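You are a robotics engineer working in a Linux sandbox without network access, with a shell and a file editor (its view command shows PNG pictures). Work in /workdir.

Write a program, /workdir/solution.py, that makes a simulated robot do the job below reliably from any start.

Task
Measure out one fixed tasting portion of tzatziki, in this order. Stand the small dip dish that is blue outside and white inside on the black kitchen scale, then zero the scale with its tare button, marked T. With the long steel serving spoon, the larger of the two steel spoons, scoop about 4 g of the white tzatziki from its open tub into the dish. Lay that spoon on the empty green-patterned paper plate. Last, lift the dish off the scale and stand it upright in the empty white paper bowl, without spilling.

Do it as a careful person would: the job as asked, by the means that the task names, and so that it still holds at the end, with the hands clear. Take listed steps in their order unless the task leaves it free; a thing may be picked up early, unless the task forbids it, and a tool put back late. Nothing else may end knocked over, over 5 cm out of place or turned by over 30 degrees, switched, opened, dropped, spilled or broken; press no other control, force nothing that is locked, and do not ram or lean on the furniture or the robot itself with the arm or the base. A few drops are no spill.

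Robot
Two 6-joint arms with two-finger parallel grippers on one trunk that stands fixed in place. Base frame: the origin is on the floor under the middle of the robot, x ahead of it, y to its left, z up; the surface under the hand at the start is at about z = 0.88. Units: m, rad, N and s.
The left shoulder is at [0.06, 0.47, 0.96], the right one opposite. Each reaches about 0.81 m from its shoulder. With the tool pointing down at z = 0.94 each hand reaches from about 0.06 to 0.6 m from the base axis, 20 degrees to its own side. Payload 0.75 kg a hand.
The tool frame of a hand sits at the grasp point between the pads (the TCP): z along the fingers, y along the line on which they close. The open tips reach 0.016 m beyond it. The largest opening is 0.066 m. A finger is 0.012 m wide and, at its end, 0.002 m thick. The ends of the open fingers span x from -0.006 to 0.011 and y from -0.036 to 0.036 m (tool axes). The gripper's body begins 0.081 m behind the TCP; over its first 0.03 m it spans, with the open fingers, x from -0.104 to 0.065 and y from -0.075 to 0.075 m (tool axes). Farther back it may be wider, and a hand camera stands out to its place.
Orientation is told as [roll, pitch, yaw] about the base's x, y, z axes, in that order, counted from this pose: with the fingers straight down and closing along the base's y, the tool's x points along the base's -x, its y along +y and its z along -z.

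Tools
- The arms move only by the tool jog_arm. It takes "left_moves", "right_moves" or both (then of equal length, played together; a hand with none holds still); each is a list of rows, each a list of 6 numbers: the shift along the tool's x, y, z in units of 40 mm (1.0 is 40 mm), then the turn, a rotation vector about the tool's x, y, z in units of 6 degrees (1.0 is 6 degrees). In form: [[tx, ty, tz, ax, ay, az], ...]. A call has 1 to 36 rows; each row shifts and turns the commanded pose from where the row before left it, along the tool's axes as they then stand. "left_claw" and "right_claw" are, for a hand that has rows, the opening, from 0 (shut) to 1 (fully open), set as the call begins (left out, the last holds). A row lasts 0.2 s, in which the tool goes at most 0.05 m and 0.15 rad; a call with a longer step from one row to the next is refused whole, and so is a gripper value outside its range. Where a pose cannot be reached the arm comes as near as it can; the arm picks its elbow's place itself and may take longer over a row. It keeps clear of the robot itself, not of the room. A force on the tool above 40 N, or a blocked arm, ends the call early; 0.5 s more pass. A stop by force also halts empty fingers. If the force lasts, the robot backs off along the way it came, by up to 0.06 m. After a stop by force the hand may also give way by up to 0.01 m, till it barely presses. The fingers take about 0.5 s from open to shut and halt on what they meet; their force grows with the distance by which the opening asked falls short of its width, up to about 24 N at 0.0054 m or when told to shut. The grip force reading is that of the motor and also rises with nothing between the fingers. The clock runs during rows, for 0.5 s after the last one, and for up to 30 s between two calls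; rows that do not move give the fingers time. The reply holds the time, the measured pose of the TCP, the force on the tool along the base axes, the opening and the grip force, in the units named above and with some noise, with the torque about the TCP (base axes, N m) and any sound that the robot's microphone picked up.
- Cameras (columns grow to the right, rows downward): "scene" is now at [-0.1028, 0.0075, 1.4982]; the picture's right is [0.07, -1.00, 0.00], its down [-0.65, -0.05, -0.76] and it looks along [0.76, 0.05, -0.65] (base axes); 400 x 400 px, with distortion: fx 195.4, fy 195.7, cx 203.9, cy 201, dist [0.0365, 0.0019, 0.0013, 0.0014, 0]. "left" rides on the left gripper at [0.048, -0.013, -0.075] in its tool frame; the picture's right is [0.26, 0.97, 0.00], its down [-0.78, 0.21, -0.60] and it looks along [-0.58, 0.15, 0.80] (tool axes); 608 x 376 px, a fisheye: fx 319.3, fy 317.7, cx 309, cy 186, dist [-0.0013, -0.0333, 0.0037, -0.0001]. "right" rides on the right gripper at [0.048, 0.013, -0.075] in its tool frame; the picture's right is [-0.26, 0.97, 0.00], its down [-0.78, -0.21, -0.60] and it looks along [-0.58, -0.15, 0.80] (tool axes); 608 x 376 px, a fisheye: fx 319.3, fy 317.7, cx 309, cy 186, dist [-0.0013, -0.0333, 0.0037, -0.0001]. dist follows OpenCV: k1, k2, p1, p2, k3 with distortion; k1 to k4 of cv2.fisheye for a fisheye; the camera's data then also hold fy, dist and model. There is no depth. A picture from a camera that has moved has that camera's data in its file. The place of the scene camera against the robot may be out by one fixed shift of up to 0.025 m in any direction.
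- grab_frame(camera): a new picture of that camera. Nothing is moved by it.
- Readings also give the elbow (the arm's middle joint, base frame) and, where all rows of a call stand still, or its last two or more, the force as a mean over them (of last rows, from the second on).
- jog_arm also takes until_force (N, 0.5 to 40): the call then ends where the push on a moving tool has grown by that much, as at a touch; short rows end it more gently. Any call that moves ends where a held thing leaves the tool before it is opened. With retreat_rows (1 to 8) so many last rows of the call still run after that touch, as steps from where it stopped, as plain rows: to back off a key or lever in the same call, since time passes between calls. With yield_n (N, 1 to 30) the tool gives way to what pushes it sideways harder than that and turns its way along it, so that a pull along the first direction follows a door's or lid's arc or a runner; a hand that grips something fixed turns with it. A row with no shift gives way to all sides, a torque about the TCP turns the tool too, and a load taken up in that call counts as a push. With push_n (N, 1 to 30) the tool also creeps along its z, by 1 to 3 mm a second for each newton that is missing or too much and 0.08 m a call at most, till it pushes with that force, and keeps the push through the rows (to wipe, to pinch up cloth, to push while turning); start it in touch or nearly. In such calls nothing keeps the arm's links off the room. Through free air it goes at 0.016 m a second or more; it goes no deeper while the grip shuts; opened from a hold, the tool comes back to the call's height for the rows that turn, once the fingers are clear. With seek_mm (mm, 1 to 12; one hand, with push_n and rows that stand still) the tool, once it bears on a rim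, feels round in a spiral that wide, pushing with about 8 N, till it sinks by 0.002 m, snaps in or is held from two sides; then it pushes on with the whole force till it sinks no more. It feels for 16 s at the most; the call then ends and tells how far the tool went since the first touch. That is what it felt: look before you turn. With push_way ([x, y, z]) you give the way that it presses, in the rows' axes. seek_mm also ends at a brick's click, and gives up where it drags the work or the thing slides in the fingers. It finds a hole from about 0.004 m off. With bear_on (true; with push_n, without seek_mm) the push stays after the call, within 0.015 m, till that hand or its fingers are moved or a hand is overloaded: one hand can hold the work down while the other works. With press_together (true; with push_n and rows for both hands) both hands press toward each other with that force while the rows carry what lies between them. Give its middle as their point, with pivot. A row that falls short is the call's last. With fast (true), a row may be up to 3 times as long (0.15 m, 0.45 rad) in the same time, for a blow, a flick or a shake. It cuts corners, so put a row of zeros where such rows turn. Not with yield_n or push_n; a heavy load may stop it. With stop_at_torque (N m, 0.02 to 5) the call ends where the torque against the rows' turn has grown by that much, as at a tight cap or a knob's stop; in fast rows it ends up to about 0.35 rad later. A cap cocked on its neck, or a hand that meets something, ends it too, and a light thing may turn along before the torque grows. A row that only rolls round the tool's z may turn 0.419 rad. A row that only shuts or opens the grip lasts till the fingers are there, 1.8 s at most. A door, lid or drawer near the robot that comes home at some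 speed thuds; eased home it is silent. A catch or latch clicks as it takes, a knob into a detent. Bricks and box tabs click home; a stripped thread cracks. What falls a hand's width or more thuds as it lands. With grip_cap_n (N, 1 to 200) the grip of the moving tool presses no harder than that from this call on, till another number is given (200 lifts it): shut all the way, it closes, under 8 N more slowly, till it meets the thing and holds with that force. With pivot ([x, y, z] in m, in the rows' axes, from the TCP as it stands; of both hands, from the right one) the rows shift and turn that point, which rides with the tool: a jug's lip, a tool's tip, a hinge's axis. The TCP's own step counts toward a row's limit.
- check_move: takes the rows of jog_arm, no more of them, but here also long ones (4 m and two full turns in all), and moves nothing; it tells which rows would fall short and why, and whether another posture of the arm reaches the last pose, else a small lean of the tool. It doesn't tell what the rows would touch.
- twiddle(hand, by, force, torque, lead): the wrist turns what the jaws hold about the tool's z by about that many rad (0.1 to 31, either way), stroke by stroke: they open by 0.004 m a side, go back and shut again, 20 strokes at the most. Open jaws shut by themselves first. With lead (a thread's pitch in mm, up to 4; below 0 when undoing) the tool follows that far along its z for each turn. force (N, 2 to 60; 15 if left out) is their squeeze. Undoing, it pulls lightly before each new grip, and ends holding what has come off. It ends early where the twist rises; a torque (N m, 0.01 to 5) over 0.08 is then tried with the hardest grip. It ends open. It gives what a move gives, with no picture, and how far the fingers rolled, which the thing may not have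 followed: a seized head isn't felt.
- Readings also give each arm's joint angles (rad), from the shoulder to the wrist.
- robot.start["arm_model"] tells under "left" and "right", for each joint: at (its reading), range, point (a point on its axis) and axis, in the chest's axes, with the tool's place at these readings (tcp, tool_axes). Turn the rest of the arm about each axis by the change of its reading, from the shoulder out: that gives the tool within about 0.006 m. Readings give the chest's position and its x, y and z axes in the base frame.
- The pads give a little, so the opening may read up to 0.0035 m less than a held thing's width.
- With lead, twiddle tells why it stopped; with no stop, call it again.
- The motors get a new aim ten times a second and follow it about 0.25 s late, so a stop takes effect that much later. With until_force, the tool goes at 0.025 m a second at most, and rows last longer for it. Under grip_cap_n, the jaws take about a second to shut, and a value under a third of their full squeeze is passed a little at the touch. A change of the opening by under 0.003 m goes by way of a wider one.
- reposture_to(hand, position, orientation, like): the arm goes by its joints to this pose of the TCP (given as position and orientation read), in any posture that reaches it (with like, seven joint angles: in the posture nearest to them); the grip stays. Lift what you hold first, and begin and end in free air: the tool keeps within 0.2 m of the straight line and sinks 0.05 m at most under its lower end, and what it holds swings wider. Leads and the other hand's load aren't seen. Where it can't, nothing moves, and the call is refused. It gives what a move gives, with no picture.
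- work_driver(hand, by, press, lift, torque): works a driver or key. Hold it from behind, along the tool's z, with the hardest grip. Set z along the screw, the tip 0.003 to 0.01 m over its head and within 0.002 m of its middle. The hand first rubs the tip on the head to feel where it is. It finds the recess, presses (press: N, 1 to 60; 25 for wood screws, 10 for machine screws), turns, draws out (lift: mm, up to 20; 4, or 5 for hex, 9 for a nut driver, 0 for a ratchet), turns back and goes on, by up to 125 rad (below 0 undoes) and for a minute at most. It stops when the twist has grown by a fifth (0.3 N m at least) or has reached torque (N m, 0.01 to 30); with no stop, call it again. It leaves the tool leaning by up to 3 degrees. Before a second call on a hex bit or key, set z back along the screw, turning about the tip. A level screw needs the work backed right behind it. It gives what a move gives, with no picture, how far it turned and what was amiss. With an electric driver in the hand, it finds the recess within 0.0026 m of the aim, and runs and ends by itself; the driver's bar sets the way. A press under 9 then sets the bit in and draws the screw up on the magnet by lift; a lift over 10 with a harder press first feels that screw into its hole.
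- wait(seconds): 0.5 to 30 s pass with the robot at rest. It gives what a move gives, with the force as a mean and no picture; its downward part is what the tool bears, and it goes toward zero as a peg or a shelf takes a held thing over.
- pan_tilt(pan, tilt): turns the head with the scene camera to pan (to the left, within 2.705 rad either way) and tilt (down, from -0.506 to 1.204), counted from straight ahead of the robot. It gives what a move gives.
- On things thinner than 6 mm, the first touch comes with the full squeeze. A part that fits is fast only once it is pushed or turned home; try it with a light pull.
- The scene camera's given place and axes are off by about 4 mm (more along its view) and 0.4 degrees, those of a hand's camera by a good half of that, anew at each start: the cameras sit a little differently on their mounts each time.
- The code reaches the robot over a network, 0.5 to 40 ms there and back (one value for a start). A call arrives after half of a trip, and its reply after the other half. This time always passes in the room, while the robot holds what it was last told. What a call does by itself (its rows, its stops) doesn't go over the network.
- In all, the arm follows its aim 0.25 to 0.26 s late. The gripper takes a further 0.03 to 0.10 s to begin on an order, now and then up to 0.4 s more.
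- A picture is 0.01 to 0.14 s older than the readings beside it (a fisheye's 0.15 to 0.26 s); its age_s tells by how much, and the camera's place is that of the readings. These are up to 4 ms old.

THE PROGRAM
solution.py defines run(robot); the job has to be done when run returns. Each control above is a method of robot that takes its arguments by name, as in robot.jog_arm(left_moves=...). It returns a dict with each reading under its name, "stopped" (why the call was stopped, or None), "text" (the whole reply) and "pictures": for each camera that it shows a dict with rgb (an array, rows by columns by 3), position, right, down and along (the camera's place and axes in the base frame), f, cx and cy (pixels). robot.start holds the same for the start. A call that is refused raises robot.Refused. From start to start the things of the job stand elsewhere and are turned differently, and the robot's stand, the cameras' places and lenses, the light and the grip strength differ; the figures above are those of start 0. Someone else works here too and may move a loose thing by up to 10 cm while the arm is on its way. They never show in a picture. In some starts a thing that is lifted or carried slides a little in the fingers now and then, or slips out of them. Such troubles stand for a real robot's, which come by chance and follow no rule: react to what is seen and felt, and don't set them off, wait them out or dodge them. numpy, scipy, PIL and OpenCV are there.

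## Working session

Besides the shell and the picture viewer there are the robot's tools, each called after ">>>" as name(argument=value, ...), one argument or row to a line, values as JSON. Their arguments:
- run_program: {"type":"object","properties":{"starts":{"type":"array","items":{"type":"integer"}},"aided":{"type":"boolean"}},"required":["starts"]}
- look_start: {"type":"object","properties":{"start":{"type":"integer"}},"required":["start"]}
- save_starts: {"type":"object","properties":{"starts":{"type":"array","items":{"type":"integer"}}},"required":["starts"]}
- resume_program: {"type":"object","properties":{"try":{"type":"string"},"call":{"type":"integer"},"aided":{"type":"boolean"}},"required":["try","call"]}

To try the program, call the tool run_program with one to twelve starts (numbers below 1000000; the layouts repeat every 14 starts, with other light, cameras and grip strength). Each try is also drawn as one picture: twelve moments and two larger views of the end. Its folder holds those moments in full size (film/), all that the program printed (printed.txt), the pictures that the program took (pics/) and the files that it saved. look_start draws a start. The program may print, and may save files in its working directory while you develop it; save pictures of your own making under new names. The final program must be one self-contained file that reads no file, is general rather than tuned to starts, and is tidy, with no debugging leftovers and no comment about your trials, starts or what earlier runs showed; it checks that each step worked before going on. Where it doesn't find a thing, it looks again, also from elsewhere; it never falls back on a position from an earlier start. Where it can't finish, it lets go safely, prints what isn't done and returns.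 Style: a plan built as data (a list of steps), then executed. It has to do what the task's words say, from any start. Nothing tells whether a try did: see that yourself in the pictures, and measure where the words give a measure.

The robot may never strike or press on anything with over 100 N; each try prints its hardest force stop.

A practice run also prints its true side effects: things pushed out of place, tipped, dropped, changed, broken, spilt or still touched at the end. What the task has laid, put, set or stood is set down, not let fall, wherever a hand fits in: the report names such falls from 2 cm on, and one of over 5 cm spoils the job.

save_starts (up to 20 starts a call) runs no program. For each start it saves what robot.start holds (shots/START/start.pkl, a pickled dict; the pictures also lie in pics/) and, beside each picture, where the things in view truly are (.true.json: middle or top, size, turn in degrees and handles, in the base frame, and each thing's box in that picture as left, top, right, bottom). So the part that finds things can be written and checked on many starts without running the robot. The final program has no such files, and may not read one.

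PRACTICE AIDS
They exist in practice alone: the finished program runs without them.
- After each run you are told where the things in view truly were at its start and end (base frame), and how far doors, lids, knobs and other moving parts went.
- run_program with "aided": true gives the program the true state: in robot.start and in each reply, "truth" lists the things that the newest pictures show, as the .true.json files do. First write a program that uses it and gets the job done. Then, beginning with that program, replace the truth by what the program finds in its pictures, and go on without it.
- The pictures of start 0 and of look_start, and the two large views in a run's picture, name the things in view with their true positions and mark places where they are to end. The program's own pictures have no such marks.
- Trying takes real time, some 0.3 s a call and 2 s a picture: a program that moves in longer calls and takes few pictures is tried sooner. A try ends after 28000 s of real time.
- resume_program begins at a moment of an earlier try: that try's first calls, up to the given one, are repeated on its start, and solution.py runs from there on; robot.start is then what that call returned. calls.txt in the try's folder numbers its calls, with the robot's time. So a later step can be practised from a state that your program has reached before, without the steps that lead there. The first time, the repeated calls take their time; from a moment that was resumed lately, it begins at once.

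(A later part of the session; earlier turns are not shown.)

```bash
cd /workdir/dev; cat src/c_picture.py src/d_world.py
```

```text
# ---------------------------------------------------------------- finding outlines in a picture

class Sighting:
    """A thing's pose in a camera; misfit + weights @ (twist from that pose) is white noise."""

    def __init__(self, name, frame, weights, misfit, support):
        self.name, self.frame, self.weights, self.misfit, self.support = name, frame, weights, misfit, support


class Picture:
    DIRECTIONS = 12

    def __init__(self, data):
        self.data = data
        self.rgb = cv2.GaussianBlur(np.float32(data["rgb"]), (0, 0), 0.6)
        self.white = self.rgb.min(2)
        self.height, self.width = self.white.shape
        self.free = np.zeros(self.white.shape, np.uint8)
        radius = 330 if data["model"] == "fisheye" else 1000
        cv2.circle(self.free, (round(data["cx"]), round(data["cy"])), radius, 1, -1)
        cv2.rectangle(self.free, (0, 0), (self.width - 1, self.height - 1), 0, 5)
        level = np.log(cv2.GaussianBlur(self.white, (0, 0), 0.6) + 15)
        self.slope = np.dstack([cv2.Sobel(level, cv2.CV_32F, 1 - i, i, scale=1 / 8) for i in (0, 1)])
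        self.distances = None
        self.random = np.random.default_rng(0)

    def pixels(self, points):
        """Where points given in the camera's axes show."""
        x, y, z = np.moveaxis(points, -1, 0)
        k = self.data["dist"]
        if self.data["model"] == "fisheye":
            radius = np.hypot(x, y) + 1e-9
            angle = np.arctan2(radius, z)
            s = np.minimum(angle * angle, 2)
            gain = angle * (1 + s * (k[0] + s * (k[1] + s * (k[2] + s * k[3])))) / radius
            x, y = x * gain, y * gain
        else:
            x, y = x / np.maximum(z, 0.05), y / np.maximum(z, 0.05)
            s = x * x + y * y
            gain = 1 + s * (k[0] + s * (k[1] + s * k[4]))
            x, y = (x * gain + 2 * k[2] * x * y + k[3] * (s + 2 * x * x),
                    y * gain + 2 * k[3] * x * y + k[2] * (s + 2 * y * y))
        return np.stack([self.data["f"] * x + self.data["cx"], self.data["fy"] * y + self.data["cy"]], -1)

    def cells(self, pixels):
        return (np.clip(pixels[..., 1] + 0.5, 0, self.height - 1).astype(int),
                np.clip(pixels[..., 0] + 0.5, 0, self.width - 1).astype(int))

    @staticmethod
    def sample(image, pixels):
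        grid = np.float32(pixels).reshape(len(pixels), -1, 2)
        values = cv2.remap(image, grid, None, cv2.INTER_LINEAR, borderMode=cv2.BORDER_REPLICATE)
        return values.reshape(pixels.shape[:-1] + image.shape[2:])

    def cover_fingers(self, hand, opening):
        shut, wide = FINGER_COVER
        for corners in shut + (wide - shut) * opening / FULL_OPENING:
            if hand == "right":
                corners[:, 0] = 2 * self.data["cx"] - corners[:, 0]
            cv2.fillPoly(self.free, [np.int32(corners)], 0)
            cv2.polylines(self.free, [np.int32(corners)], True, 0, 14)

    def cover_link(self, start, end, radius):
        for point in np.linspace(start, end, 12):
            distance = np.linalg.norm(point)
            if point[2] > 0.3 * distance > 0.3 * radius:
                middle = np.int32(self.pixels(point)).tolist()
                cv2.circle(self.free, middle, int(self.data["f"] * radius / distance), 0, -1)

    def in_view(self, name, frame):
        """The share of a thing's outline that the camera can see."""
        return self.free[self.cells(self.pixels(carry(frame, outline(name, frame)[0])))].mean()

    def edge_distances(self):
        """For each direction, the distance to the nearest edge that darkens that way; then the same for either way."""
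        if self.distances is None:
            gx, gy = np.moveaxis(np.int16(self.slope * 1000), -1, 0)
            edges = cv2.Canny(gx.copy(), gy.copy(), 30, 50, L2gradient=True) > 0
            rows, columns = np.nonzero(edges)
            angles = np.arctan2(-1.0 * gy[edges], -1.0 * gx[edges])
            maps = []
            for direction in np.arange(self.DIRECTIONS) * 2 * np.pi / self.DIRECTIONS:
                chosen = np.cos(angles - direction) > 0.88
                blank = np.ones(edges.shape, np.uint8)
                blank[rows[chosen], columns[chosen]] = 0
                maps.append(cv2.distanceTransform(blank, cv2.DIST_L2, 3))
            maps = np.array(maps)
            self.distances = np.vstack([maps, np.minimum(maps, np.roll(maps, self.DIRECTIONS // 2, 0))])
        return self.distances

    def scores(self, name, frame, twists, slack, dark_ground=False):
        """How well the outline meets edges within slack pixels, for each twist of the frame."""
        points, normals, tones = (part[::3] for part in outline(name, frame))
        part_ends = -(np.cumsum([-part.count for part in SHAPES[name]]) // 3)
        arms = np.float32(np.vstack([points, points + 3e-4 * normals]) @ frame[:3, :3].T)
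        result = []
        for batch in np.array_split(np.float32(twists), 1 + len(twists) // 4000):
            angle = np.linalg.norm(batch[:, None, :3], axis=2, keepdims=True) + 1e-9
            axis = batch[:, None, :3] / angle
            swung = np.cross(axis, arms)
            moved = arms + np.sin(angle) * swung + (1 - np.cos(angle)) * np.cross(axis, swung)
            on, off = np.split(self.pixels(moved + batch[:, None, 3:] + np.float32(frame[:3, 3])), 2, axis=1)
            way = np.arctan2(off[..., 1] - on[..., 1], off[..., 0] - on[..., 0]) + np.pi * (tones == DARK)
            layer = np.rint(way * self.DIRECTIONS / (2 * np.pi)).astype(int) % self.DIRECTIONS
            cells = self.cells(on)
            near = self.edge_distances()[(layer + self.DIRECTIONS * (tones == SHINY) * (not dark_ground), *cells)]
            met = np.where(self.free[cells], np.maximum(0, 1 - (near / slack) ** 2), 0.3)
            result.append(np.mean([part.mean(1) for part in np.split(met, part_ends[:-1], axis=1)], axis=0))
        return np.concatenate(result)

    def slopes(self, frame, points):
        """Pixels moved per unit of twist, for each point."""
        base = self.pixels(carry(frame, points))
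        return np.stack([self.pixels(carry(nudged(frame, step), points)) - base for step in 1e-5 * np.eye(6)], -1) / 1e-5

    def edges_near(self, name, frame, reach):
        """The outline's points, their slopes across it, their offsets to an edge, and which are seen and matched."""
        points, normals, tones = outline(name, frame)
        at = self.pixels(carry(frame, points))
        across = unit(self.pixels(carry(frame, points + 1e-4 * normals)) - at)
        steps = np.arange(-reach - 1.5, reach + 1.51, 0.5)
        values = self.sample(self.white, at[:, None] + across[:, None] * steps[:, None])
        fall = values[:, :-4] - values[:, 4:]
        fall = np.where(tones[:, None] == SHINY, np.abs(fall), fall * tones[:, None])
        peaks = (fall[:, 1:-1] >= fall[:, :-2]) & (fall[:, 1:-1] > fall[:, 2:])
        best = np.argmax(fall[:, 1:-1] * peaks * np.exp(-(steps[3:-3] / reach) ** 2), 1)
        each = np.arange(len(at))
        before, top, after = (fall[each, best + i] for i in range(3))
        offsets = steps[best + 3] + 0.25 * np.clip((after - before) / (2 * top - before - after + 1e-6), -1, 1)
        slope = self.sample(self.slope, at + across * offsets[:, None])
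        square_on = np.abs(np.sum(slope * across, 1)) > np.maximum(0.025, 0.85 * np.linalg.norm(slope, axis=1))
        seen = self.free[self.cells(at)] > 0
        matched = seen & square_on & peaks[each, best] & (top > 0)
        return np.einsum("ni,nik->nk", across, self.slopes(frame, points)), offsets, tones, seen, matched

    def fit(self, name, expected, root, guess):
        """Snaps the outline onto edges, from guess; root maps white noise to twists around the expected pose."""
        blur = np.hypot(0.35, 0.0003 * self.data["f"] / np.linalg.norm(expected[:3, 3]))
        for reach in (4, 3, 3, 2, 2):
            frame = nudged(expected, root @ guess)
            slopes, offsets, tones, seen, matched = self.edges_near(name, frame, reach * max(1, blur))
            noise = blur * np.where(tones == SHINY, 1.6, 1)
            weights = matched / noise / np.sqrt(1 + (offsets / noise / reach) ** 2) / np.sqrt(len(tones) / 20)
            rows = np.c_[0.3 * tones, slopes, -offsets] * weights[:, None]
            reduced = np.linalg.qr(np.vstack([rows, np.eye(8)[0]]), mode="r")[1:7, 1:]
            gain = reduced[:, :6] @ root
            guess = guess - np.linalg.solve(gain.T @ gain + np.eye(6), gain.T @ reduced[:, 6] + guess)
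        support = np.sum(matched & (np.abs(offsets) < 2.5 * noise)) / max(seen.sum(), 0.4 * len(seen))
        return Sighting(name, frame, reduced[:, :6], reduced[:, 6], support)

    def find(self, name, expected, covariance):
        """The best match of a thing's outline within the given uncertainty around its expected pose."""
        root = np.linalg.cholesky(covariance + 1e-12 * np.eye(6))
        points = outline(name, expected)[0]
        moves = self.slopes(expected, points).reshape(-1, 6) @ root / np.sqrt(len(points))
        _, sizes, ways = np.linalg.svd(moves, full_matrices=False)
        guesses = self.random.normal(size=(int(np.clip(8 * sizes[0] * sizes[1], 600, 5000)), 6)) * 1.3
        for slack in (10, 6, 3.5, 2):
            if slack < max(4, sizes[0]):
                merit = self.scores(name, expected, guesses @ root.T, slack) - 0.004 * np.sum(guesses ** 2, 1)
                kept = guesses[np.argsort(-merit)[:25]]
                scatter = self.random.normal(size=(600, 6)) * np.minimum(0.5, 0.35 * slack / sizes) @ ways
                guesses = np.vstack([kept, np.repeat(kept, 24, 0) + scatter])
        return self.fit(name, expected, root, kept[0])

    def colours(self, frame, points):
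        pixels = self.pixels(carry(frame, points))
        seen = self.free[self.cells(pixels)] > 0
        return self.sample(self.rgb, pixels)[seen] + 10 if seen.any() else np.full((1, 3), np.nan)

    def resembles(self, name, frame):
        """Whether the colours within and around an outline are those of the named thing."""
        points, normals, _ = outline(name, frame)
        margin = max(0.008, 4 * np.linalg.norm(frame[:3, 3]) / self.data["f"])
        around = self.colours(frame, points + margin * normals)
        ground = np.median(around, axis=0)
        for place, test, share in COLOURS[name]:
            shades = np.log((around if place is None else self.colours(frame, place)) / ground)
            if not np.mean(test(*shades.T)) >= share:
                return False
        return True


# ---------------------------------------------------------------- where everything is

class World:
    """A Kalman filter over the things' poses, the cameras' mounts and the errors of the joint readings."""

    JOINT_BIAS = np.radians([1.6, 1.3, 1.5, 2.6, 2.6, 2.8])
    JOINT_PLAY = np.radians([0.3, 0.4, 0.45, 0.6, 0.6, 0.6])
    RESTING = spread([0.2, 0.2, 0], [0, 0, 0.0005])

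    def __init__(self, start):
        self.chains = {hand: Chain(start["arm_model"][hand], start["chest position"]) for hand in HANDS}
        self.errors = {f"{hand} {kind}": np.zeros(6) for hand in HANDS for kind in ("bias", "play")}
        names = [*self.errors, *SHAPES, "scene camera", "left camera", "right camera"]
        self.block = {name: slice(6 * i, 6 * i + 6) for i, name in enumerate(names)}
        self.covariance = np.zeros((6 * len(names), 6 * len(names)))
        self.parent, self.local, self.joints, self.opening = {}, {}, {}, {}
        self.read(start)
        self.set_scene_camera(start["pictures"]["scene"])
        for hand in HANDS:
            self.forget(f"{hand} bias", self.JOINT_BIAS)
            self.forget(f"{hand} play", self.JOINT_PLAY)
            mount = inverse(self.pose(hand)) @ self.given_pose(start["pictures"][hand])
            self.place(f"{hand} camera", mount, spread(0.3, 0.002), hand)
            self.place(f"{hand} fingers", np.eye(4), spread(0.05, 0.0002), hand)

    @staticmethod
    def given_pose(data):
        return pose_of_axes([data["right"], data["down"], data["along"]], data["position"])

    def set_scene_camera(self, data):
        self.place("scene camera", self.given_pose(data), spread(0.4, 0.011))

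    def forget(self, name, deviations):
        block = self.block[name]
        self.covariance[block], self.covariance[:, block] = 0, 0
        self.loosen(name, deviations)

    def loosen(self, name, deviations):
        self.covariance[self.block[name], self.block[name]] += np.diag(deviations ** 2)

    def place(self, name, frame, deviations, parent=None):
        self.parent[name], self.local[name] = parent, frame
        self.forget(name, deviations)

    def stand(self, name, frame, height, within):
        """Notes that a thing rests upright near this pose, at the given height."""
        yaw = 0 if name in ROUND else 1.5 * within / 0.003
        self.place(name, pose(about("z", bearing(frame[:3, 0])), [*frame[:2, 3], height]),
                   self.RESTING + spread([0, 0, yaw], [within, within, 0]))

    def hold(self, name, hand, frame):
        """Notes that a thing has this pose in a hand's tool."""
        self.place(name, frame, np.zeros(6), hand)

    def allow_slide(self, name, deviations):
        """Allows that a held thing has turned about the pinch and slid in it."""
        lever = np.eye(6)
        lever[3:, :3] = np.cross(np.eye(3), self.local[name][:3, 3]).T
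        self.covariance[self.block[name], self.block[name]] += lever @ np.diag(deviations ** 2) @ lever.T

    def read(self, reply):
        """Takes in new readings; the play of an arm's joints is the less known the farther it has moved."""
        for hand in HANDS:
            joints = np.array(reply[f"{hand}_joint angles"])[self.chains[hand].used]
            travel = np.linalg.norm(joints - self.joints.get(hand, joints))
            if travel > 0.003:
                keep, name = np.exp(-travel / 1.2), f"{hand} play"
                self.errors[name] *= keep
                self.covariance[self.block[name]] *= keep
                self.covariance[:, self.block[name]] *= keep
                self.loosen(name, self.JOINT_PLAY * np.sqrt(1 - keep ** 2))
            self.joints[hand], self.opening[hand] = joints, reply[f"{hand}_width"]

    def joint_error(self, hand):
        return self.errors[f"{hand} bias"] + self.errors[f"{hand} play"]

    def links(self, hand):
        return self.chains[hand].forward(self.joints[hand] + self.joint_error(hand))

    def pose(self, name):
        if name in HANDS:
            return self.links(name)[0]
        return self.pose(self.parent[name]) @ self.local[name] if name else np.eye(4)

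    def position(self, name, point=(0, 0, 0)):
        return carry(self.pose(name), point)

    def motion(self, name, point):
        """The twist of a frame at a point, per unit of each error in the filter."""
        slope = np.zeros((6, len(self.covariance)))
        if name in HANDS:
            _, points, axes = self.links(name)
            for kind in ("bias", "play"):
                slope[:, self.block[f"{name} {kind}"]] = np.hstack([axes, np.cross(axes, point - points)]).T
        elif name:
            slope = self.motion(self.parent[name], point)
            axes = self.pose(self.parent[name])[:3, :3].T
            slope[:, self.block[name]] = np.block([[axes, np.cross(axes, point - self.position(name))],
                                                   [0 * axes, axes]]).T
        return slope

    def relative(self, name, base):
        """A frame's pose in another one, and its twist there per unit of each error."""
        origin, back = self.position(name), inverse(self.pose(base))
        slope = np.kron(np.eye(2), back[:3, :3]) @ (self.motion(name, origin) - self.motion(base, origin))
        return back @ self.pose(name), slope

    def equations(self, sightings, camera):
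        slopes, misfits = [], []
        for sighting in sightings:
            frame, slope = self.relative(sighting.name, camera)
            slopes.append(sighting.weights @ slope)
            misfits.append(sighting.misfit + sighting.weights @ twist_between(sighting.frame, frame))
        slopes = np.vstack(slopes)
        return slopes, np.concatenate(misfits), slopes @ self.covariance @ slopes.T + np.eye(len(slopes))

    def agreeing(self, sightings, camera):
        """Those of the sightings that fit best with each other and with what is known."""
        if not sightings:
            return []
        _, misfit, scatter = self.equations(sightings, camera)

        def merit(chosen):
            rows = np.repeat(chosen, 6)
            surprise = misfit[rows] @ np.linalg.solve(scatter[rows][:, rows], misfit[rows])
            return sum(30 * s.support for s in itertools.compress(sightings, chosen)) - surprise

        return list(itertools.compress(sightings, max(itertools.product((False, True), repeat=len(sightings)), key=merit)))

    def fuse(self, sightings, camera):
        if not sightings:
            return
        total = np.zeros(len(self.covariance))
        for _ in range(3):
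            slope, misfit, scatter = self.equations(sightings, camera)
            gain = np.linalg.solve(scatter, slope @ self.covariance).T
            step = gain @ (slope @ total - misfit) - total
            total += step
            for name in self.errors:
                self.errors[name] += step[self.block[name]]
            for name in self.local:
                self.local[name] = nudged(self.local[name], step[self.block[name]])
        self.covariance -= gain @ slope @ self.covariance
        self.covariance = (self.covariance + self.covariance.T) / 2

    def picture(self, data, view):
        """The picture, with the parts marked that the robot itself covers."""
        picture, back = Picture(data), inverse(self.pose(f"{view} camera"))
        for hand in HANDS:
            if hand == view:
                picture.cover_fingers(hand, self.opening[hand])
                continue
            tool, points, _ = self.links(hand)
            links = [(points[1], points[2], 0.04), (points[2], points[4], 0.035), (points[4], points[5], 0.04),
                     (*carry(tool, [(0, -0.05, -0.095), (0, 0.05, -0.095)]), 0.033)]
            for y in (-self.opening[hand] / 2, self.opening[hand] / 2):
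                links.append((*carry(tool, [(0, y + np.copysign(0.01, y), -0.06), (0, y, 0.005)]), 0.013))
            for start, end, radius in links:
                picture.cover_link(carry(back, start), carry(back, end), radius)
        return picture

    def sight(self, picture, name, camera):
        frame, slope = self.relative(name, camera)
        if picture.in_view(name, frame) > 0.3:
            sighting = picture.find(name, frame, slope @ self.covariance @ slope.T)
            if sighting.support > 0.55:
                return sighting
        return None

    def observe(self, picture, view, names):
        """Takes in a picture; gives the sightings of those things that are where they were expected."""
        camera, found = f"{view} camera", {}
        for _ in range(2):
            sightings = [self.sight(picture, name, camera) for name in names if name in self.local and name not in found]
            agreeing = self.agreeing([s for s in sightings if s], camera)
            self.fuse(agreeing, camera)
            found.update({s.name: s for s in agreeing})
            if not agreeing:
                break
        return found

    def observe_fingers(self, picture, hand):
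        """Corrects a hand camera's mount by the open fingers' tips; tells whether they showed clearly."""
        name, camera = f"{hand} fingers", f"{hand} camera"
        frame, slope = self.relative(name, camera)
        sighting = Picture(picture.data).find(name, frame, slope @ self.covariance @ slope.T)
        clear = self.agreeing([sighting], camera) if sighting.support > 0.85 else []
        self.fuse(clear, camera)
        return bool(clear)

    def search(self, picture, view, name, middle, reach, height=TABLE):
        """Looks for a resting thing anywhere within reach (x, y) of middle and notes it; gives its sighting."""
        camera = f"{view} camera"
        eye, back = self.position(camera), inverse(self.pose(camera))
        middle = np.array([*middle[:2], height])
        step = 3 * np.linalg.norm(middle - eye) / picture.data["f"]
        step = max(step, np.sqrt(reach[0] * reach[1]) / 55)
        shifts = np.array(list(itertools.product(*(np.arange(-r, r, step) for r in reach), [0])))
        if name in ROUND:
            yaws = np.radians(bearing((middle + shifts - eye).T) - bearing(middle - eye))
        else:
            turns = np.arange(-np.pi, np.pi, max(step, 0.009) / 0.09)
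            yaws, shifts = np.repeat(turns, len(shifts)), np.tile(shifts, (len(turns), 1))
        twists = np.c_[yaws[:, None] * back[:3, 2], shifts @ back[:3, :3].T]
        slack = 1.2 * step * picture.data["f"] / np.linalg.norm(middle - eye)
        scores = picture.scores(name, back @ pose(position=middle), twists, slack, dark_ground=True)
        before = dict(self.local), dict(self.parent), self.covariance.copy()
        candidates, tries = [], 0
        for _ in range(150):
            best = np.argmax(scores)
            if scores[best] < 0.4 or tries == 8:
                break
            frame = pose(turn(yaws[best] * UP), middle + shifts[best])
            scores[(np.abs(shifts - shifts[best]).max(1) < 1.5 * step) & (np.cos(yaws - yaws[best]) > 0.95)] = 0
            if picture.in_view(name, back @ frame) > 0.6 and picture.resembles(name, back @ frame):
                tries += 1
                self.stand(name, frame, height, step)
                sighting = self.sight(picture, name, camera)
                if sighting and picture.resembles(name, sighting.frame):
                    candidates.append(sighting)
        self.local, self.parent, self.covariance = before
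        best = max(candidates, key=lambda s: s.support, default=None)
        if best is None or best.support < 0.6:
            return None
        self.stand(name, self.pose(camera) @ best.frame, height, 0.03)
        self.fuse([best], camera)
        return best
```

```bash
cd /workdir/dev; cat src/f_body.py src/g_job.py
```

```text
# ---------------------------------------------------------------- moving and looking

ROW_TIME = 0.2


def rows_between(start, end):
    twist = twist_between(start, end)
    count = int(max(np.linalg.norm(twist[:3]) / 0.14, np.linalg.norm(twist[3:]) / 0.047)) + 1
    rows = []
    for i in range(count):
        axes = nudged(start, twist * i / count)[:3, :3]
        rows.append((np.r_[twist[3:] @ axes / 0.04, np.degrees(twist[:3] @ axes) / 6] / count).tolist())
    return rows


class Body:
    """The robot, moved to true poses in spite of its joints' friction and reading errors."""

    FRICTION = np.radians([0.12, 0.85, 0.3, 0.2, 0.2, 0.12])

    def __init__(self, robot):
        self.robot, self.world = robot, World(robot.start)
        self.aim, self.lag, self.side = {}, {}, {}
        self.finger_looks = dict.fromkeys(HANDS, 0)
        for hand in HANDS:
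            self.restart_aim(hand)

    def restart_aim(self, hand):
        self.aim[hand] = self.world.chains[hand].forward(self.world.joints[hand])[0]
        self.lag[hand], self.side[hand] = np.zeros(6), np.zeros(6)

    def play(self, hand, rows, **options):
        chain = self.world.chains[hand]
        for first in range(0, len(rows), 36):
            reply = self.robot.jog_arm(**{f"{hand}_moves": rows[first:first + 36]}, **options)
            self.world.read(reply)
            if reply["stopped"]:
                self.restart_aim(hand)
                raise Trouble(f"the {hand} arm stopped: {reply['stopped']}")
        aimed = chain.solve(self.aim[hand], self.world.joints[hand])
        if aimed is None or np.abs(aimed - self.world.joints[hand]).max() > 0.12:
            self.restart_aim(hand)
            raise Trouble(f"the {hand} arm fell short")
        self.lag[hand] = aimed - self.world.joints[hand]

    def glide(self, hand, goals, grip, speed):
        """Takes the frame that has the pose grip in the tool through the goals, in straight lines."""
        chain, error = self.world.chains[hand], self.world.joint_error(hand)
        joints, here = self.world.joints[hand] + error, self.world.pose(hand) @ grip
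        aim, side, rows = self.aim[hand], self.side[hand], []
        lever = 0.2 + np.linalg.norm(grip[:3, 3]) / 2
        for goal in goals:
            twist = twist_between(here, goal)
            count = int(max(np.linalg.norm(twist[3:]), lever * np.linalg.norm(twist[:3])) / (speed * ROW_TIME)) + 1
            for i in range(1, count + 1):
                onward = chain.solve(nudged(here, twist * i / count) @ inverse(grip), joints)
                if onward is None or np.abs(onward - joints).max() > 0.6:
                    raise Trouble(f"the {hand} arm can't reach there")
                side, joints = np.clip(side + (onward - joints) / 0.002, -1, 1), onward
                lead = self.lag[hand] + (side - self.side[hand]) * self.FRICTION
                last, aim = aim, chain.forward(joints - error + lead)[0]
                rows += rows_between(last, aim)
            here = goal
        self.aim[hand], self.side[hand] = aim, side
        self.play(hand, rows + [[0] * 6])

    def move(self, hand, *goals, grip=np.eye(4), speed=0.15, within=0.02):
        """Glides through the goals and corrects till the last one is met."""
        self.glide(hand, goals, grip, speed)
        for _ in range(4):
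            miss = twist_between(self.world.pose(hand) @ grip, goals[-1])
            if np.linalg.norm(miss * [0.15, 0.15, 0.15, 1, 1, 1]) < within:
                break
            self.glide(hand, goals[-1:], grip, min(speed, 0.05))

    def set_claw(self, hand, opening):
        self.play(hand, [[0] * 6] * 4, **{f"{hand}_claw": opening})

    def wait(self, seconds):
        self.world.read(self.robot.wait(seconds=seconds))

    def strain(self, hand, tools):
        """How near the arm comes to its limits at these tool poses."""
        chain, joints, total = self.world.chains[hand], self.world.joints[hand], 0
        for tool in tools:
            joints = chain.solve(tool, joints)
            if joints is None:
                return np.inf
            points = chain.forward(joints)[1]
            reach = np.linalg.norm(points[4] - points[1])
            room = np.minimum(joints - chain.limits[0], chain.limits[1] - joints)
            excess = np.r_[(reach - 0.53) / 0.025, (0.27 - reach) / 0.04, (0.65 - joints[4]) / 0.15, (0.35 - room) / 0.12]
            total += np.sum(np.maximum(excess, 0) ** 2)
        return total

    def easiest(self, hand, tools_at, liked, span):
        """The heading, within span degrees of the liked one, at which the arm is most at ease."""
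        return min(liked + np.arange(-span, span + 1, 5.0),
                   key=lambda yaw: self.strain(hand, tools_at(yaw)) + ((yaw - liked) / 20) ** 2)

    def look(self, view):
        """Takes a picture into the world; gives it and the sightings in it."""
        picture = self.world.picture(self.robot.grab_frame(camera=view)["pictures"][view], view)
        if view in HANDS and self.finger_looks[view] < 2 and self.world.opening[view] > FULL_OPENING - 0.0005:
            self.finger_looks[view] += self.world.observe_fingers(picture, view)
        return picture, self.world.observe(picture, view, THINGS)


# ---------------------------------------------------------------- the job

DOWN = np.diag([-1.0, 1, -1])
FLAT = np.array([[0.0, 0, 1], [1, 0, 0], [0, 1, 0]])    # fingers ahead, one above the other
PAD = pose(position=(0.003, 0, 0))                      # the middle of the pads, in the tool
FINGERTIP = pose(position=(0.003, 0, 0.016))
REST = {"left": pose(DOWN, (0.27, 0.42, 1.12)), "right": pose(DOWN, (0.27, -0.42, 1.12))}

SEAT = {"scale": (0.018, 0, 0.018), "bowl": (0, 0, 0.002)}      # where the dish stands on them
HEIGHT = {"plate": 0.022, "bowl": 0.042, "tub": 0.067, "scale": 0.021}
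RADIUS = {"plate": 0.129, "bowl": 0.09, "tub": 0.055, "scale": 0.135, "dish": 0.042}
TARE_BUTTON = (-0.086, -0.055, 0.021)
DISH_PINCH = pose(about("y", -17) @ about("z", 90) @ DOWN, (-0.04, 0, 0.029))   # the pads on the dish's rim
DISH_SAG = 6
HANDLE_END = np.array([-0.119, 0, 0.002])
SPOON_TIP = pose(position=(0.133, 0, 0.018))
SPOON_SAG = 4.5


def heading(yaw, pitch, position):
    return pose(about("z", yaw) @ about("y", pitch), position)


def ahead(yaw, distance, rise=0.0):
    return about("z", yaw) @ [distance, 0, rise]


class Job:
    def __init__(self, robot):
        self.body = Body(robot)
        self.world = self.body.world
        self.under_dish = None

    # ---- finding things

    def floor_of(self, name):
        if name == "dish" and self.under_dish:
            return TABLE + SEAT[self.under_dish][2]
        return TABLE

    def spot(self, view, name):
        """Looks for a thing, also around its last place; tells whether it shows."""
        picture, seen = self.body.look(view)
        return name in seen or bool(self.world.search(picture, view, name, self.world.position(name),
                                                      (0.13, 0.13), self.floor_of(name)))

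    def survey(self):
        self.rest()
        picture = self.body.look("scene")[0]
        for name in THINGS:
            if not self.world.search(picture, "scene", name, (0.5, 0), (0.3, 0.6)):
                raise Trouble(f"the {name} isn't to be seen")
        for view in HANDS:
            self.body.look(view)

    def rest(self, hands=HANDS):
        for hand in hands:
            here = self.world.pose(hand)
            self.body.move(hand, shifted(here, UP * max(0, 1.06 - here[2, 3])), REST[hand])

    def close_in(self, hand, name, stations, grip, views=None):
        """Goes through stations (functions that give poses from the thing's place), looking at the thing from each."""
        for _ in range(4):
            for station in stations:
                goal = station()
                self.body.move(hand, goal, grip=grip, within=0.006)
                if not self.spot(hand, name) and not self.spot("scene", name):
                    raise Trouble(f"the {name} isn't where it was")
                if np.linalg.norm(twist_between(goal, station()) * [0.1, 0.1, 0.1, 1, 1, 1]) > 0.02:
                    self.body.move(hand, shifted(goal, 0.03 * UP), grip=grip)
                    break
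            else:
                return
        raise Trouble(f"the {name} doesn't stay in place")

    def check_grip(self, hand, name, least, most):
        if not least < self.world.opening[hand] < most:
            raise Trouble(f"the {name} isn't in the fingers")

    # ---- the dish

    def seat(self, support):
        return self.world.position(support, SEAT[support])

    def dish_heading(self, position):
        return self.body.easiest("right", lambda yaw: [heading(yaw, 0, position + rise * UP) @ DISH_PINCH
                                                       for rise in (0, 0.07)], 0, 60)

    def take_dish(self):
        body, world = self.body, self.world
        self.spot("scene", "dish")
        yaw = self.dish_heading(world.position("dish"))

        def pinch(back, rise=0.0):
            return shifted(heading(yaw, 0, world.position("dish")) @ DISH_PINCH @ pose(position=(0, 0, -back)), rise * UP)

        body.set_claw("right", 1)
        self.close_in("right", "dish", [lambda: pinch(0.03, 0.08), lambda: pinch(0.032)], PAD)
        body.set_claw("right", 0.45)
        body.move("right", pinch(0.028), grip=PAD, within=0.003)
        body.move("right", pinch(0), grip=PAD, speed=0.04, within=0.0025)
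        standing = heading(yaw, 0, world.position("dish"))
        body.set_claw("right", 0)
        self.check_grip("right", "dish", 0.003, 0.016)
        rim = standing @ pose(position=DISH_PINCH[:3, 3])
        world.hold("dish", "right", inverse(world.pose("right")) @ rim @ pose(about("y", DISH_SAG)) @ inverse(rim) @ standing)
        world.allow_slide("dish", spread(4, 0.003))
        self.under_dish = None
        body.move("right", shifted(world.pose("right"), 0.022 * UP), speed=0.04, within=0.006)
        self.check_grip("right", "dish", 0.003, 0.016)
        body.look("right")

    def clearance(self, start, end):
        """The height at which the dish's foot passes over all that stands between two places."""
        way = np.linspace(start[:2], end[:2], 30)
        return TABLE + 0.013 + max([HEIGHT[name] for name in HEIGHT if np.linalg.norm(
            way - self.world.position(name)[:2], axis=1).min() < RADIUS[name] + RADIUS["dish"]], default=0.01)

    def move_dish(self, support):
        body, world = self.body, self.world
        if not world.parent["dish"]:
            self.take_dish()
        yaw = self.dish_heading(self.seat(support))
        for _ in range(4):
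            here, goal = world.pose("dish"), self.seat(support)
            height = self.clearance(here[:3, 3], goal)
            body.move("right", heading(bearing(here[:3, 0]), 0, [*here[:2, 3], height]), grip=world.local["dish"],
                      speed=0.05, within=0.005)
            body.move("right", heading(yaw, 0, [*goal[:2], height]), grip=world.local["dish"], speed=0.08, within=0.005)
            self.check_grip("right", "dish", 0.003, 0.016)
            world.allow_slide("dish", spread(2, 0.002))
            seen = self.spot("scene", support)
            seen = support in body.look("right")[1] or seen
            if seen and np.linalg.norm(self.seat(support) - goal) < 0.012:
                break
        else:
            raise Trouble(f"the {support} isn't to be seen")
        goal = heading(yaw, 0, self.seat(support))
        body.move("right", shifted(goal, 0.008 * UP), grip=world.local["dish"], speed=0.04, within=0.003)
        body.move("right", shifted(goal, -0.002 * UP), grip=world.local["dish"], speed=0.02, within=0.004)
        body.set_claw("right", 0.35)
        self.under_dish = support
        world.stand("dish", world.pose("dish"), self.floor_of("dish"), 0.008)
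        clear = world.pose("right") @ pose(position=(0, 0, -0.035))
        body.move("right", clear, speed=0.04)
        body.set_claw("right", 1)
        body.move("right", shifted(clear, 0.07 * UP))
        if not self.spot("right", "dish") or np.linalg.norm(world.position("dish") - self.seat(support)) > 0.025:
            raise Trouble(f"the dish isn't standing in its place on the {support}")

    # ---- the scale

    def watch(self, target, offset):
        """Brings the right camera to target + offset, facing the target between the open fingers."""
        eye, mount = target + offset, self.world.local["right camera"]
        along = unit(-offset)
        right = unit(np.cross(UP, along))
        camera = pose(np.array([right, np.cross(along, right), along]).T @ about("x", -8), eye)
        if self.world.opening["right"] < 0.06:
            self.body.set_claw("right", 1)
        self.body.move("right", camera, grip=mount)

    def watch_display(self, aside=0.0):
        yaw = bearing(self.world.pose("scale")[:3, 0])
        self.watch(self.world.position("scale", (-0.05, 0, 0.018)), about("z", yaw + aside) @ [-0.11, -0.13, 0.19])

    def glance(self):
        """The grams on the display, or None."""
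        picture, seen = self.body.look("right")
        return read_display(picture, seen["scale"].frame if "scale" in seen else
                            self.world.relative("scale", "right camera")[0])

    def weigh(self):
        for aside in (None, 12, -12, 24):
            if aside:
                self.watch_display(aside)
                self.spot("right", "scale")
            grams = self.glance()
            if grams is not None:
                return grams
        raise Trouble("the display can't be read")

    def tare(self):
        body, world = self.body, self.world

        def finger(yaw, rise):
            return pose(about("z", yaw) @ about("y", -10) @ DOWN, world.position("scale", TARE_BUTTON) + rise * UP)

        self.watch_display()
        if self.weigh() < 20:
            raise Trouble("the scale doesn't bear the dish")
        for depth in (0.005, 0.008, 0.011):
            yaw = body.easiest("right", lambda yaw: [finger(yaw, 0.06)], 20, 40)
            self.close_in("right", "scale", [lambda: finger(yaw, 0.05)], FINGERTIP)
            body.set_claw("right", 0)
            body.move("right", finger(yaw, 0.009), grip=FINGERTIP, speed=0.05, within=0.0025)
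            body.move("right", finger(yaw, -depth), grip=FINGERTIP, speed=0.02)
            body.move("right", finger(yaw, 0.06), grip=FINGERTIP, speed=0.06)
            self.watch_display()
            if self.weigh() == 0:
                return
        raise Trouble("the scale doesn't show zero")

    # ---- the spoon

    def take_spoon(self):
        body, world = self.body, self.world
        self.spot("scene", "spoon")

        def pinch(dip, back=0.0, rise=0.0):
            yaw = bearing(world.pose("spoon")[:3, 0])
            return pose(about("z", yaw) @ about("y", dip) @ FLAT,
                        world.position("spoon", HANDLE_END) + ahead(yaw, -back, rise))

        body.set_claw("left", 1)
        body.move("left", pose(about("y", -10) @ DOWN, world.position("spoon", (-0.05, 0, 0.17))))
        self.spot("left", "spoon")
        self.close_in("left", "spoon", [lambda: pinch(40, 0.02, 0.14), lambda: pinch(22, 0.045, 0.065)], PAD)
        body.set_claw("left", 0.7)
        body.move("left", pinch(22, 0.042, 0.017), grip=PAD, speed=0.06, within=0.003)
        body.look("left")
        body.move("left", pinch(22), grip=PAD, speed=0.04, within=0.002)
        body.set_claw("left", 0)
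        self.check_grip("left", "spoon", 0.0007, 0.006)
        handle = carry(inverse(world.pose("left")), world.position("spoon", HANDLE_END))
        lying = pose(FLAT.T @ about("y", SPOON_SAG), handle * [1, 0, 1]) @ pose(position=-HANDLE_END)
        body.move("left", pinch(8, 0, 0.05), grip=PAD, speed=0.04)
        world.hold("spoon", "left", lying)
        world.allow_slide("spoon", spread(2.5, 0.002))
        self.check_grip("left", "spoon", 0.0007, 0.006)

    def spoon_heading(self, position, pitches, liked):
        return self.body.easiest("left", lambda yaw: [heading(yaw, pitch, position) @ inverse(self.tip())
                                                      for pitch in pitches], liked, 45)

    def tip(self):
        return self.world.local["spoon"] @ SPOON_TIP

    def move_tip(self, *goals, speed=0.06, within=0.005):
        self.body.move("left", *goals, grip=self.tip(), speed=speed, within=within)
        self.check_grip("left", "spoon", 0.0007, 0.006)

    def look_at_spoon(self):
        self.world.allow_slide("spoon", spread(0.5, 0.0005))
        return ["spoon" in self.body.look(view)[1] for view in ("right", "left")]

    def tip_over(self, name, yaw, pitch, beyond, height):
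        return heading(yaw, pitch, [*(self.world.position(name) + ahead(yaw, beyond))[:2], TABLE + height])

    def travel(self, goal, speed=0.06):
        """Carries the spoon's tip to a goal, high enough to pass over the tub."""
        here = self.world.pose("spoon") @ SPOON_TIP
        over = [shifted(frame, UP * max(0, TABLE + 0.09 - frame[2, 3])) for frame in (here, goal)]
        self.move_tip(*over, goal, speed=speed)

    def scoop(self):
        self.spot("scene", "tub")
        yaw = self.spoon_heading(self.world.position("tub", (0, 0, 0.07)), (18, 25), -15)
        self.travel(self.tip_over("tub", yaw, 25, 0.036, 0.09), 0.1)
        self.look_at_spoon()
        self.move_tip(self.tip_over("tub", yaw, 25, 0.036, 0.072), within=0.003)
        self.look_at_spoon()
        self.move_tip(self.tip_over("tub", yaw, 25, 0.036, 0.047), speed=0.03, within=0.003)
        self.body.wait(1.5)
        self.look_at_spoon()
        self.move_tip(self.tip_over("tub", yaw, 19, 0.036, 0.075), self.tip_over("tub", yaw, 18, 0.036, 0.09), speed=0.025)
        self.body.wait(5)
        self.look_at_spoon()

    def pour(self, wanted):
        yaw = self.spoon_heading(self.world.position("dish", (0, 0, 0.06)), (18, 35), -20)
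        self.travel(self.tip_over("dish", yaw, 18, 0.012, 0.075))
        self.look_at_spoon()
        for pitch in np.arange(22, 40, 1.0):
            self.move_tip(self.tip_over("dish", yaw, pitch, 0.012, 0.068), speed=0.03, within=0.008)
            grams = self.glance()
            print("pitch", pitch, "g", grams)
            if grams is not None and wanted - 1 <= grams < wanted + 4:
                break
        self.move_tip(self.tip_over("dish", yaw, 15, 0.02, 0.078), speed=0.1, within=0.01)
        self.body.wait(5)
        print("after", self.glance())

    def measure_out(self, wanted):
        if not self.world.parent["spoon"]:
            self.take_spoon()
        self.scoop()
        self.pour(wanted)

    def empty_spoon(self):
        yaw = self.spoon_heading(self.world.position("tub", (0, 0, 0.07)), (15, 50), -25)
        self.travel(self.tip_over("tub", yaw, 15, 0.03, 0.09))
        print("away", self.glance())
        self.look_at_spoon()
        self.move_tip(self.tip_over("tub", yaw, 50, 0.01, 0.065))
        self.body.wait(10)
        self.move_tip(self.tip_over("tub", yaw, 15, 0.03, 0.09))
        self.body.wait(2)
        print("final", self.glance())

    def lay_spoon(self):
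        body, world = self.body, self.world
        belly = pose(position=(0.1, 0, 0.001))
        self.spot("scene", "plate")

        def handle(yaw, dip, back, rise):
            return pose(about("z", yaw) @ about("y", dip) @ FLAT, world.position("plate") + ahead(yaw, -back, rise))

        yaw = body.easiest("left", lambda yaw: [handle(yaw, 33, 0.155, 0.03), handle(yaw, 18, 0.14, 0.11),
                                                handle(yaw, 33, 0.2, 0.06)], 30, 50)
        here = world.pose("spoon") @ SPOON_TIP
        self.travel(self.tip_over("plate", yaw, 22, 0.105, 0.05), 0.08)
        self.spot("scene", "plate")
        body.look("left")
        body.move("left", self.tip_over("plate", yaw, 22, 0.075, 0.008), grip=world.local["spoon"] @ belly,
                  speed=0.04, within=0.003)
        body.look("scene")
        body.move("left", handle(yaw, 26, 0.15, 0.055), handle(yaw, 33, 0.154, 0.03), grip=PAD, speed=0.03, within=0.004)
        body.set_claw("left", 0.3)
        world.place("spoon", heading(yaw, 5.5, world.position("plate") + ahead(yaw, -0.035, 0.011)), spread([2, 2, 5], [0.008, 0.008, 0.002]))
        body.look("scene")
        body.move("left", handle(yaw, 33, 0.19, 0.034), handle(yaw, 33, 0.2, 0.06), grip=PAD, speed=0.04)
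        self.rest(["left"])
        body.look("scene")


PLAN = [
    ("find the things", Job.survey),
    ("stand the dish on the scale", Job.move_dish, "scale"),
    ("zero the scale", Job.tare),
    ("pick up the serving spoon", Job.take_spoon),
    ("measure 4 g of tzatziki into the dish", Job.measure_out, 4),
    ("give the rest back to the tub", Job.empty_spoon),
    ("lay the spoon on the plate", Job.lay_spoon),
    ("stand the dish in the bowl", Job.move_dish, "bowl"),
    ("take the hands away", Job.rest),
]


def run(robot):
    job = Job(robot)
    for title, action, *arguments in PLAN:
        print("==", title)
        action(job, *arguments)
```

```bash
cd /workdir/dev; cat src/e_display.py; cat mk.py zdev.py src/zdev.py 2>/dev/null; cat v.py; ls; ls ../runs
```

```text
# ---------------------------------------------------------------- the scale's display

GLYPHS = {  # strokes, in thirds of a mm from the top middle of a character's place
    "0": [[(0, 10), (6, 12), (10, 20), (11, 29), (10, 38), (6, 46), (0, 48), (-6, 46), (-10, 38), (-11, 29),
           (-10, 20), (-6, 12), (0, 10)]],
    "1": [[(-9, 17), (1, 10), (1, 47)], [(-10, 48), (12, 48)]],
    "2": [[(-10, 18), (-7, 12), (0, 10), (7, 12), (10, 19), (7, 27), (-7, 39), (-11, 48), (12, 48)]],
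    "3": [[(-10, 17), (-7, 12), (0, 10), (7, 12), (10, 19), (6, 26), (-2, 28), (7, 30), (11, 38), (7, 46), (0, 48),
           (-8, 46), (-11, 41)]],
    "4": [[(7, 48), (7, 10), (4, 10), (-13, 38), (14, 38)]],
    "5": [[(10, 10), (-8, 10), (-9, 28), (1, 24), (8, 27), (11, 36), (8, 45), (0, 48), (-8, 46), (-11, 41)]],
    "6": [[(9, 15), (6, 11), (0, 10), (-7, 14), (-10, 28), (-8, 43), (0, 48), (8, 44), (11, 36), (8, 27), (1, 25),
           (-9, 30)]],
    "7": [[(-12, 10), (11, 10), (11, 13), (2, 27), (-2, 38), (-3, 48)]],
    "8": [[(0, 28), (-7, 26), (-10, 19), (-7, 12), (0, 10), (7, 12), (10, 19), (7, 26), (0, 28), (-8, 31), (-11, 38),
           (-8, 46), (0, 48), (8, 46), (11, 38), (8, 31), (0, 28)]],
    "9": [[(-9, 43), (-6, 47), (0, 48), (7, 44), (10, 30), (8, 15), (0, 10), (-8, 14), (-11, 22), (-8, 31), (-1, 33),
           (9, 28)]],
    "g": [[(11, 21), (11, 52), (8, 60), (0, 62), (-9, 58)],
          [(10, 27), (0, 20), (-8, 23), (-12, 34), (-8, 45), (0, 48), (10, 41)]],
}


def ink(levels, blur):
    levels = cv2.GaussianBlur(np.float32(levels), (0, 0), blur)
    return cv2.resize(levels - cv2.GaussianBlur(levels, (0, 0), 10), None, fx=0.5, fy=0.5)


def lettering(grams):
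    page, digits = np.full((72, 180), 255, np.uint8), str(grams)
    left = 78 - 17.5 * len(digits)
    for i, character in enumerate(digits + "g"):
        strokes = [np.int32(2 * (np.array(stroke) + (left + 35 * i + 20 * (character == "g"), 0)))
                   for stroke in GLYPHS[character]]
        cv2.polylines(page, strokes, False, 0, 7, cv2.LINE_AA, 1)
    return ink(page, 2.5)[2:-2, 7:-7]


def read_display(picture, frame):
    """The grams shown by the scale that has this pose in the camera, or None if they aren't clear."""
    across, upward = np.meshgrid(np.linspace(30, -30, 180), np.linspace(12, -12, 72))
    pixels = picture.pixels(carry(frame, np.dstack([upward - 85.6, across, 0 * across + 17.7]) / 1000))
    if picture.free[picture.cells(pixels[:, 20:-20])].mean() < 0.9:
        return None
    levels = picture.sample(np.float32(picture.data["rgb"]).mean(2), pixels)
    shown = np.pad(ink(levels[3:-3, 6:-6], 1), ((4, 4), (0, 0)))
    matches = [cv2.matchTemplate(shown, lettering(grams), cv2.TM_CCOEFF_NORMED).max() for grams in range(100)]
    second, best = np.argsort(matches)[-2:]
    picture.note = levels, best, matches[best], second, matches[second]
    return int(best) if matches[best] > 0.75 and matches[best] - matches[second] > 0.008 else None
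import sys,glob,base64,py_compile
# usage: mk.py [final] [resume=RUN:CALL] [first=N] [last=N] [exp=file] [quiet]
a=dict((x.split('=')+[1])[:2] for x in sys.argv[1:])
s=''.join(open(f).read() for f in sorted(glob.glob('/workdir/dev/src/[a-y]_*.py')))
if 'final' in a: s=''.join(l for l in s.splitlines(True) if 'picture.note' not in l)
else:
    s+=open('/workdir/dev/zdev.py').read()
    if 'resume' in a:
        r,c=a['resume'].split(':'); s+='RESUME=%r\n'%base64.b64encode(open(f'/workdir/runs/{r}/state_{c}.pkl','rb').read())
    for k in('first','last'):
        if k in a: s+=f'{k.upper()}={a[k]}\n'
    if 'quiet' in a: s+='VERBOSE=False\n'
    if 'exp' in a: s+=open('/workdir/dev/'+a['exp']).read()+'\nEXPERIMENT=experiment\n'
open('/workdir/solution.py','w').write(s); py_compile.compile('/workdir/solution.py',doraise=True)

# ======== dev wrapper
import pickle, base64, traceback, sys
np.set_printoptions(precision=1,suppress=True,linewidth=200)
_NAMES={'plate':'paper plate','bowl':'paper bowl','tub':'tzatziki tub','dish':'dip dish','scale':'kitchen scale','spoon':'serving spoon'}
LOG=[]
def _true(n,t):
    c=np.array(t['centre']); yaw=t['yaw']+(90 if n=='scale' else 0)
    if n=='spoon':
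        R=about('z',yaw)@about('y',t.get('tilt',0)); return pose(R,c-R@[0,0,.0105])
    return pose(about('z',yaw),[c[0],c[1],c[2]-.015 if n=='dish' else TABLE])
class Spy:
    def __init__(s,robot,calls=0): s.robot=robot; s.start=robot.start; s.Refused=robot.Refused; s.calls=calls; s.truth={}; s.time=robot.start.get('time',0); s.last=robot.start
    def __getattr__(s,name):
        def f(**k):
            r=getattr(s.robot,name)(**k); s.calls+=1
            if 'time' in r: s.time=r['time']; s.last=r
            if name=='grab_frame': s.truth={t['name']:t for t in r.get('truth') or []}
            if r.get('stopped'): print('  STOPPED',s.calls,r['stopped'])
            return r
        return f
def _state(w): return pickle.dumps({k:v for k,v in w.__dict__.items() if k!='chains'})
_look=Body.look
def look(self,view):
    before=_state(self.world); pic,seen=_look(self,view); w=self.world; spy=self.robot; out=[]
    for n in THINGS:
        if n not in w.local: continue
        v=pic.in_view(n,w.relative(n,view+' camera')[0])
        if n not in seen and v<.3: continue
        s=f'{n}:{seen[n].support:.2f}' if n in seen else f'[{n} {v:.1f}]'
        t=spy.truth.get(_NAMES[n]); ts=spy.truth.get('kitchen scale') or getattr(self,'_ts',None); self._ts=ts
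        if t and ts and n in('dish','spoon') :
            off=(w.position('scale')-_true('scale',ts)[:3,3]); T=_true(n,t)
            if n=='spoon':
                e=twist_between(T@SPOON_TIP,w.pose(n)@SPOON_TIP); s+=f'(tip{(e[3:]-off)*1000} yaw{np.degrees(e[2]):.1f} pitch{-np.degrees(np.arcsin(w.pose(n)[2,0])):.1f}/{t.get("tilt",0)})'
            else: s+=f'({(w.position(n)-T[:3,3]-off)*1000} tilt{np.degrees(np.arccos(min(1,w.pose(n)[2,2]))):.0f}/{t.get("tilt",0)})'
        out.append(s)
    print(f'  L{len(LOG)} c{spy.calls} t{spy.time:.0f} {view}',' '.join(out))
    LOG.append(dict(view=view,data=dict(pic.data),before=before,after=_state(w),truth=spy.truth,seen=list(seen),call=spy.calls,time=spy.time))
    return pic,seen
Body.look=look
_move=Body.move
def move(self,hand,*goals,grip=np.eye(4),**k):
    c=self.robot.calls; _move(self,hand,*goals,grip=grip,**k); m=twist_between(goals[-1],self.world.pose(hand)@grip); r=self.robot.last
    if VERBOSE: print(f'    m c{self.robot.calls} {hand} n{self.robot.calls-c} to{goals[-1][:3,3]*1000} miss{m[3:]*1000}{np.degrees(m[:3])} w{self.world.opening[hand]*1000:.1f} F{r[hand+"_wrist_force"]}')
Body.move=move
_search=World.search
def search(self,picture,view,name,*a):
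    old=self.position(name) if name in self.local else np.zeros(3); r=_search(self,picture,view,name,*a)
    print('  SEARCH',view,name,r and ('%.2f'%r.support,self.position(name)*1000,(self.position(name)-old)*1000 if old.any() else ''))
    if LOG: LOG[-1]['after']=_state(self); LOG[-1]['seen']+=[name] if r else []
    return r
World.search=search
_rd=read_display
def read_display(p,f):
    p.note=None; r=_rd(p,f); LOG[-1]['display']=p.note; print('  display',r,p.note and '(%d %.2f, %d %.2f)'%p.note[1:]); return r
def checkpoint(job,tag):
    b=job.body; st=dict(tag=tag,calls=b.robot.calls,world=_state(job.world),chains={h:c.__dict__ for h,c in job.world.chains.items()},
        body={k:v for k,v in b.__dict__.items() if k not in('robot','world')},job={k:v for k,v in job.__dict__.items() if k not in('body','world')})
    pickle.dump(st,open(f'state_{b.robot.calls}.pkl','wb')); print('## checkpoint',tag,'call',b.robot.calls,'t',b.robot.time)
def restore(robot,st):
    job=Job.__new__(Job); b=Body.__new__(Body); w=World.__new__(World)
    w.__dict__.update(pickle.loads(st['world'])); w.chains={}
    for h,d in st['chains'].items(): w.chains[h]=Chain.__new__(Chain); w.chains[h].__dict__.update(d)
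    b.__dict__.update(st['body']); b.world=w; b.robot=Spy(robot,st['calls']); job.__dict__.update(st['job']); job.body=b; job.world=w
    return job
def _wrap(name):
    f=getattr(Job,name)
    def g(job,*a,**k):
        checkpoint(job,name); return f(job,*a,**k)
    setattr(Job,name,g); return f,g
_sub=dict(_wrap(n) for n in ['survey','move_dish','tare','take_spoon','scoop','pour','empty_spoon','lay_spoon'] if hasattr(Job,n))
PLAN=[(p[0],_sub.get(p[1],p[1]),*p[2:]) for p in PLAN]
_run=run; VERBOSE=True; RESUME=None; FIRST=0; LAST=99; EXPERIMENT=None
def run(robot):
    global PLAN,Job
    full=PLAN; real=Job
    try:
        PLAN=PLAN[FIRST:LAST]
        if RESUME:
            job=restore(robot,pickle.loads(base64.b64decode(RESUME)))
            if EXPERIMENT: return EXPERIMENT(job)
            init=Job.__init__; Job.__init__=lambda s,r: s.__dict__.update(job.__dict__)
            _run(job.body.robot)
        elif EXPERIMENT: EXPERIMENT(Job(Spy(robot)))
        else: _run(Spy(robot))
    except Exception: traceback.print_exc(file=sys.stdout)
    finally:
        PLAN=full; pickle.dump(LOG,open('log.pkl','wb')); print('.'*1900)
from off import *
L=pickle.load(open(f'/workdir/runs/{sys.argv[1]}/log.pkl','rb')); w=World(load(int(sys.argv[1].split('start')[1])%14))
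st=sorted(glob.glob(f'/workdir/runs/{sys.argv[1]}/state_*.pkl'))
if st:
    for h,d in pickle.load(open(st[0],'rb'))['chains'].items(): w.chains[h].__dict__.update(d)
def get(i,k='after'):
    r=L[i]; w.__dict__.update(pickle.loads(r[k])); return r,w.picture(r['data'],r['view'])
if __name__=='__main__':
    ims=[]
    for i in eval(sys.argv[2]):
        if i>=len(L): break
        r,pic=get(i); names=['none'] if 'raw' in sys.argv else None
        if 'raw' in sys.argv: pic.free[:]=1
        if r['view']=='scene':
            c=pic.pixels(carry(inverse(w.pose('scene camera')),[.42,.05,.9])); x,y=np.clip((c*2.5-[304,188]).astype(int),0,[392,624]); im=draw(w,pic,'scene',r['seen'],2.5,names)[y:y+376,x:x+608].copy()
        else: im=draw(w,pic,r['view'],r['seen'],1,names)
        cv2.putText(im,f"{i} {r['view']}",(5,20),0,.6,(255,255,0),2); ims.append(im)
    sheet(ims,3 if len(ims)>4 else 2,'a.png')
e1.py
e10.py
e11.py
e12.py
e2.py
e3.py
e4.py
e5.py
e6.py
e7.py
e8.py
e9.py
fit.py
geo.py
kin.py
lib0.py
lib1.py
mk.py
mk.sh
mk2.sh
off.py
sheet.py
show.py
src
t1.pkl
t1.py
t2.pkl
t2.py
t3.py
t4.py
u1.py
u2.py
u3.py
u4.py
u5.py
u6.py
u7.py
v.py
zdev.py
zoom.py
002_start0
003_start0
003_start1
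003_start2
004_start0
005_start0
006_start0
007_start0
008_start0
009_start0
010_start0
011_start0
012_start0
013_start0
014_start0
015_start0
016_start1
016_start11
016_start3
017_start0
018_start1
019_start1
```

```bash
cd /workdir/dev; ls ../runs/019_start1; grep -E "checkpoint|==" ../runs/019_start1/printed.txt; python3 mk.py last=4 && echo ok
```

```text
calls.txt
film
film.png
log.pkl
pics
printed.txt
solution.py
state_0.pkl
state_31.pkl
state_42.pkl
state_5.pkl
== find the things
## checkpoint survey call 0 t 0.0
== stand the dish on the scale
## checkpoint move_dish call 5 t 6.5
== zero the scale
## checkpoint tare call 31 t 39.5
== pick up the serving spoon
## checkpoint take_spoon call 42 t 54.6
    checkpoint(job,name); return f(job,*a,**k)
ok
```

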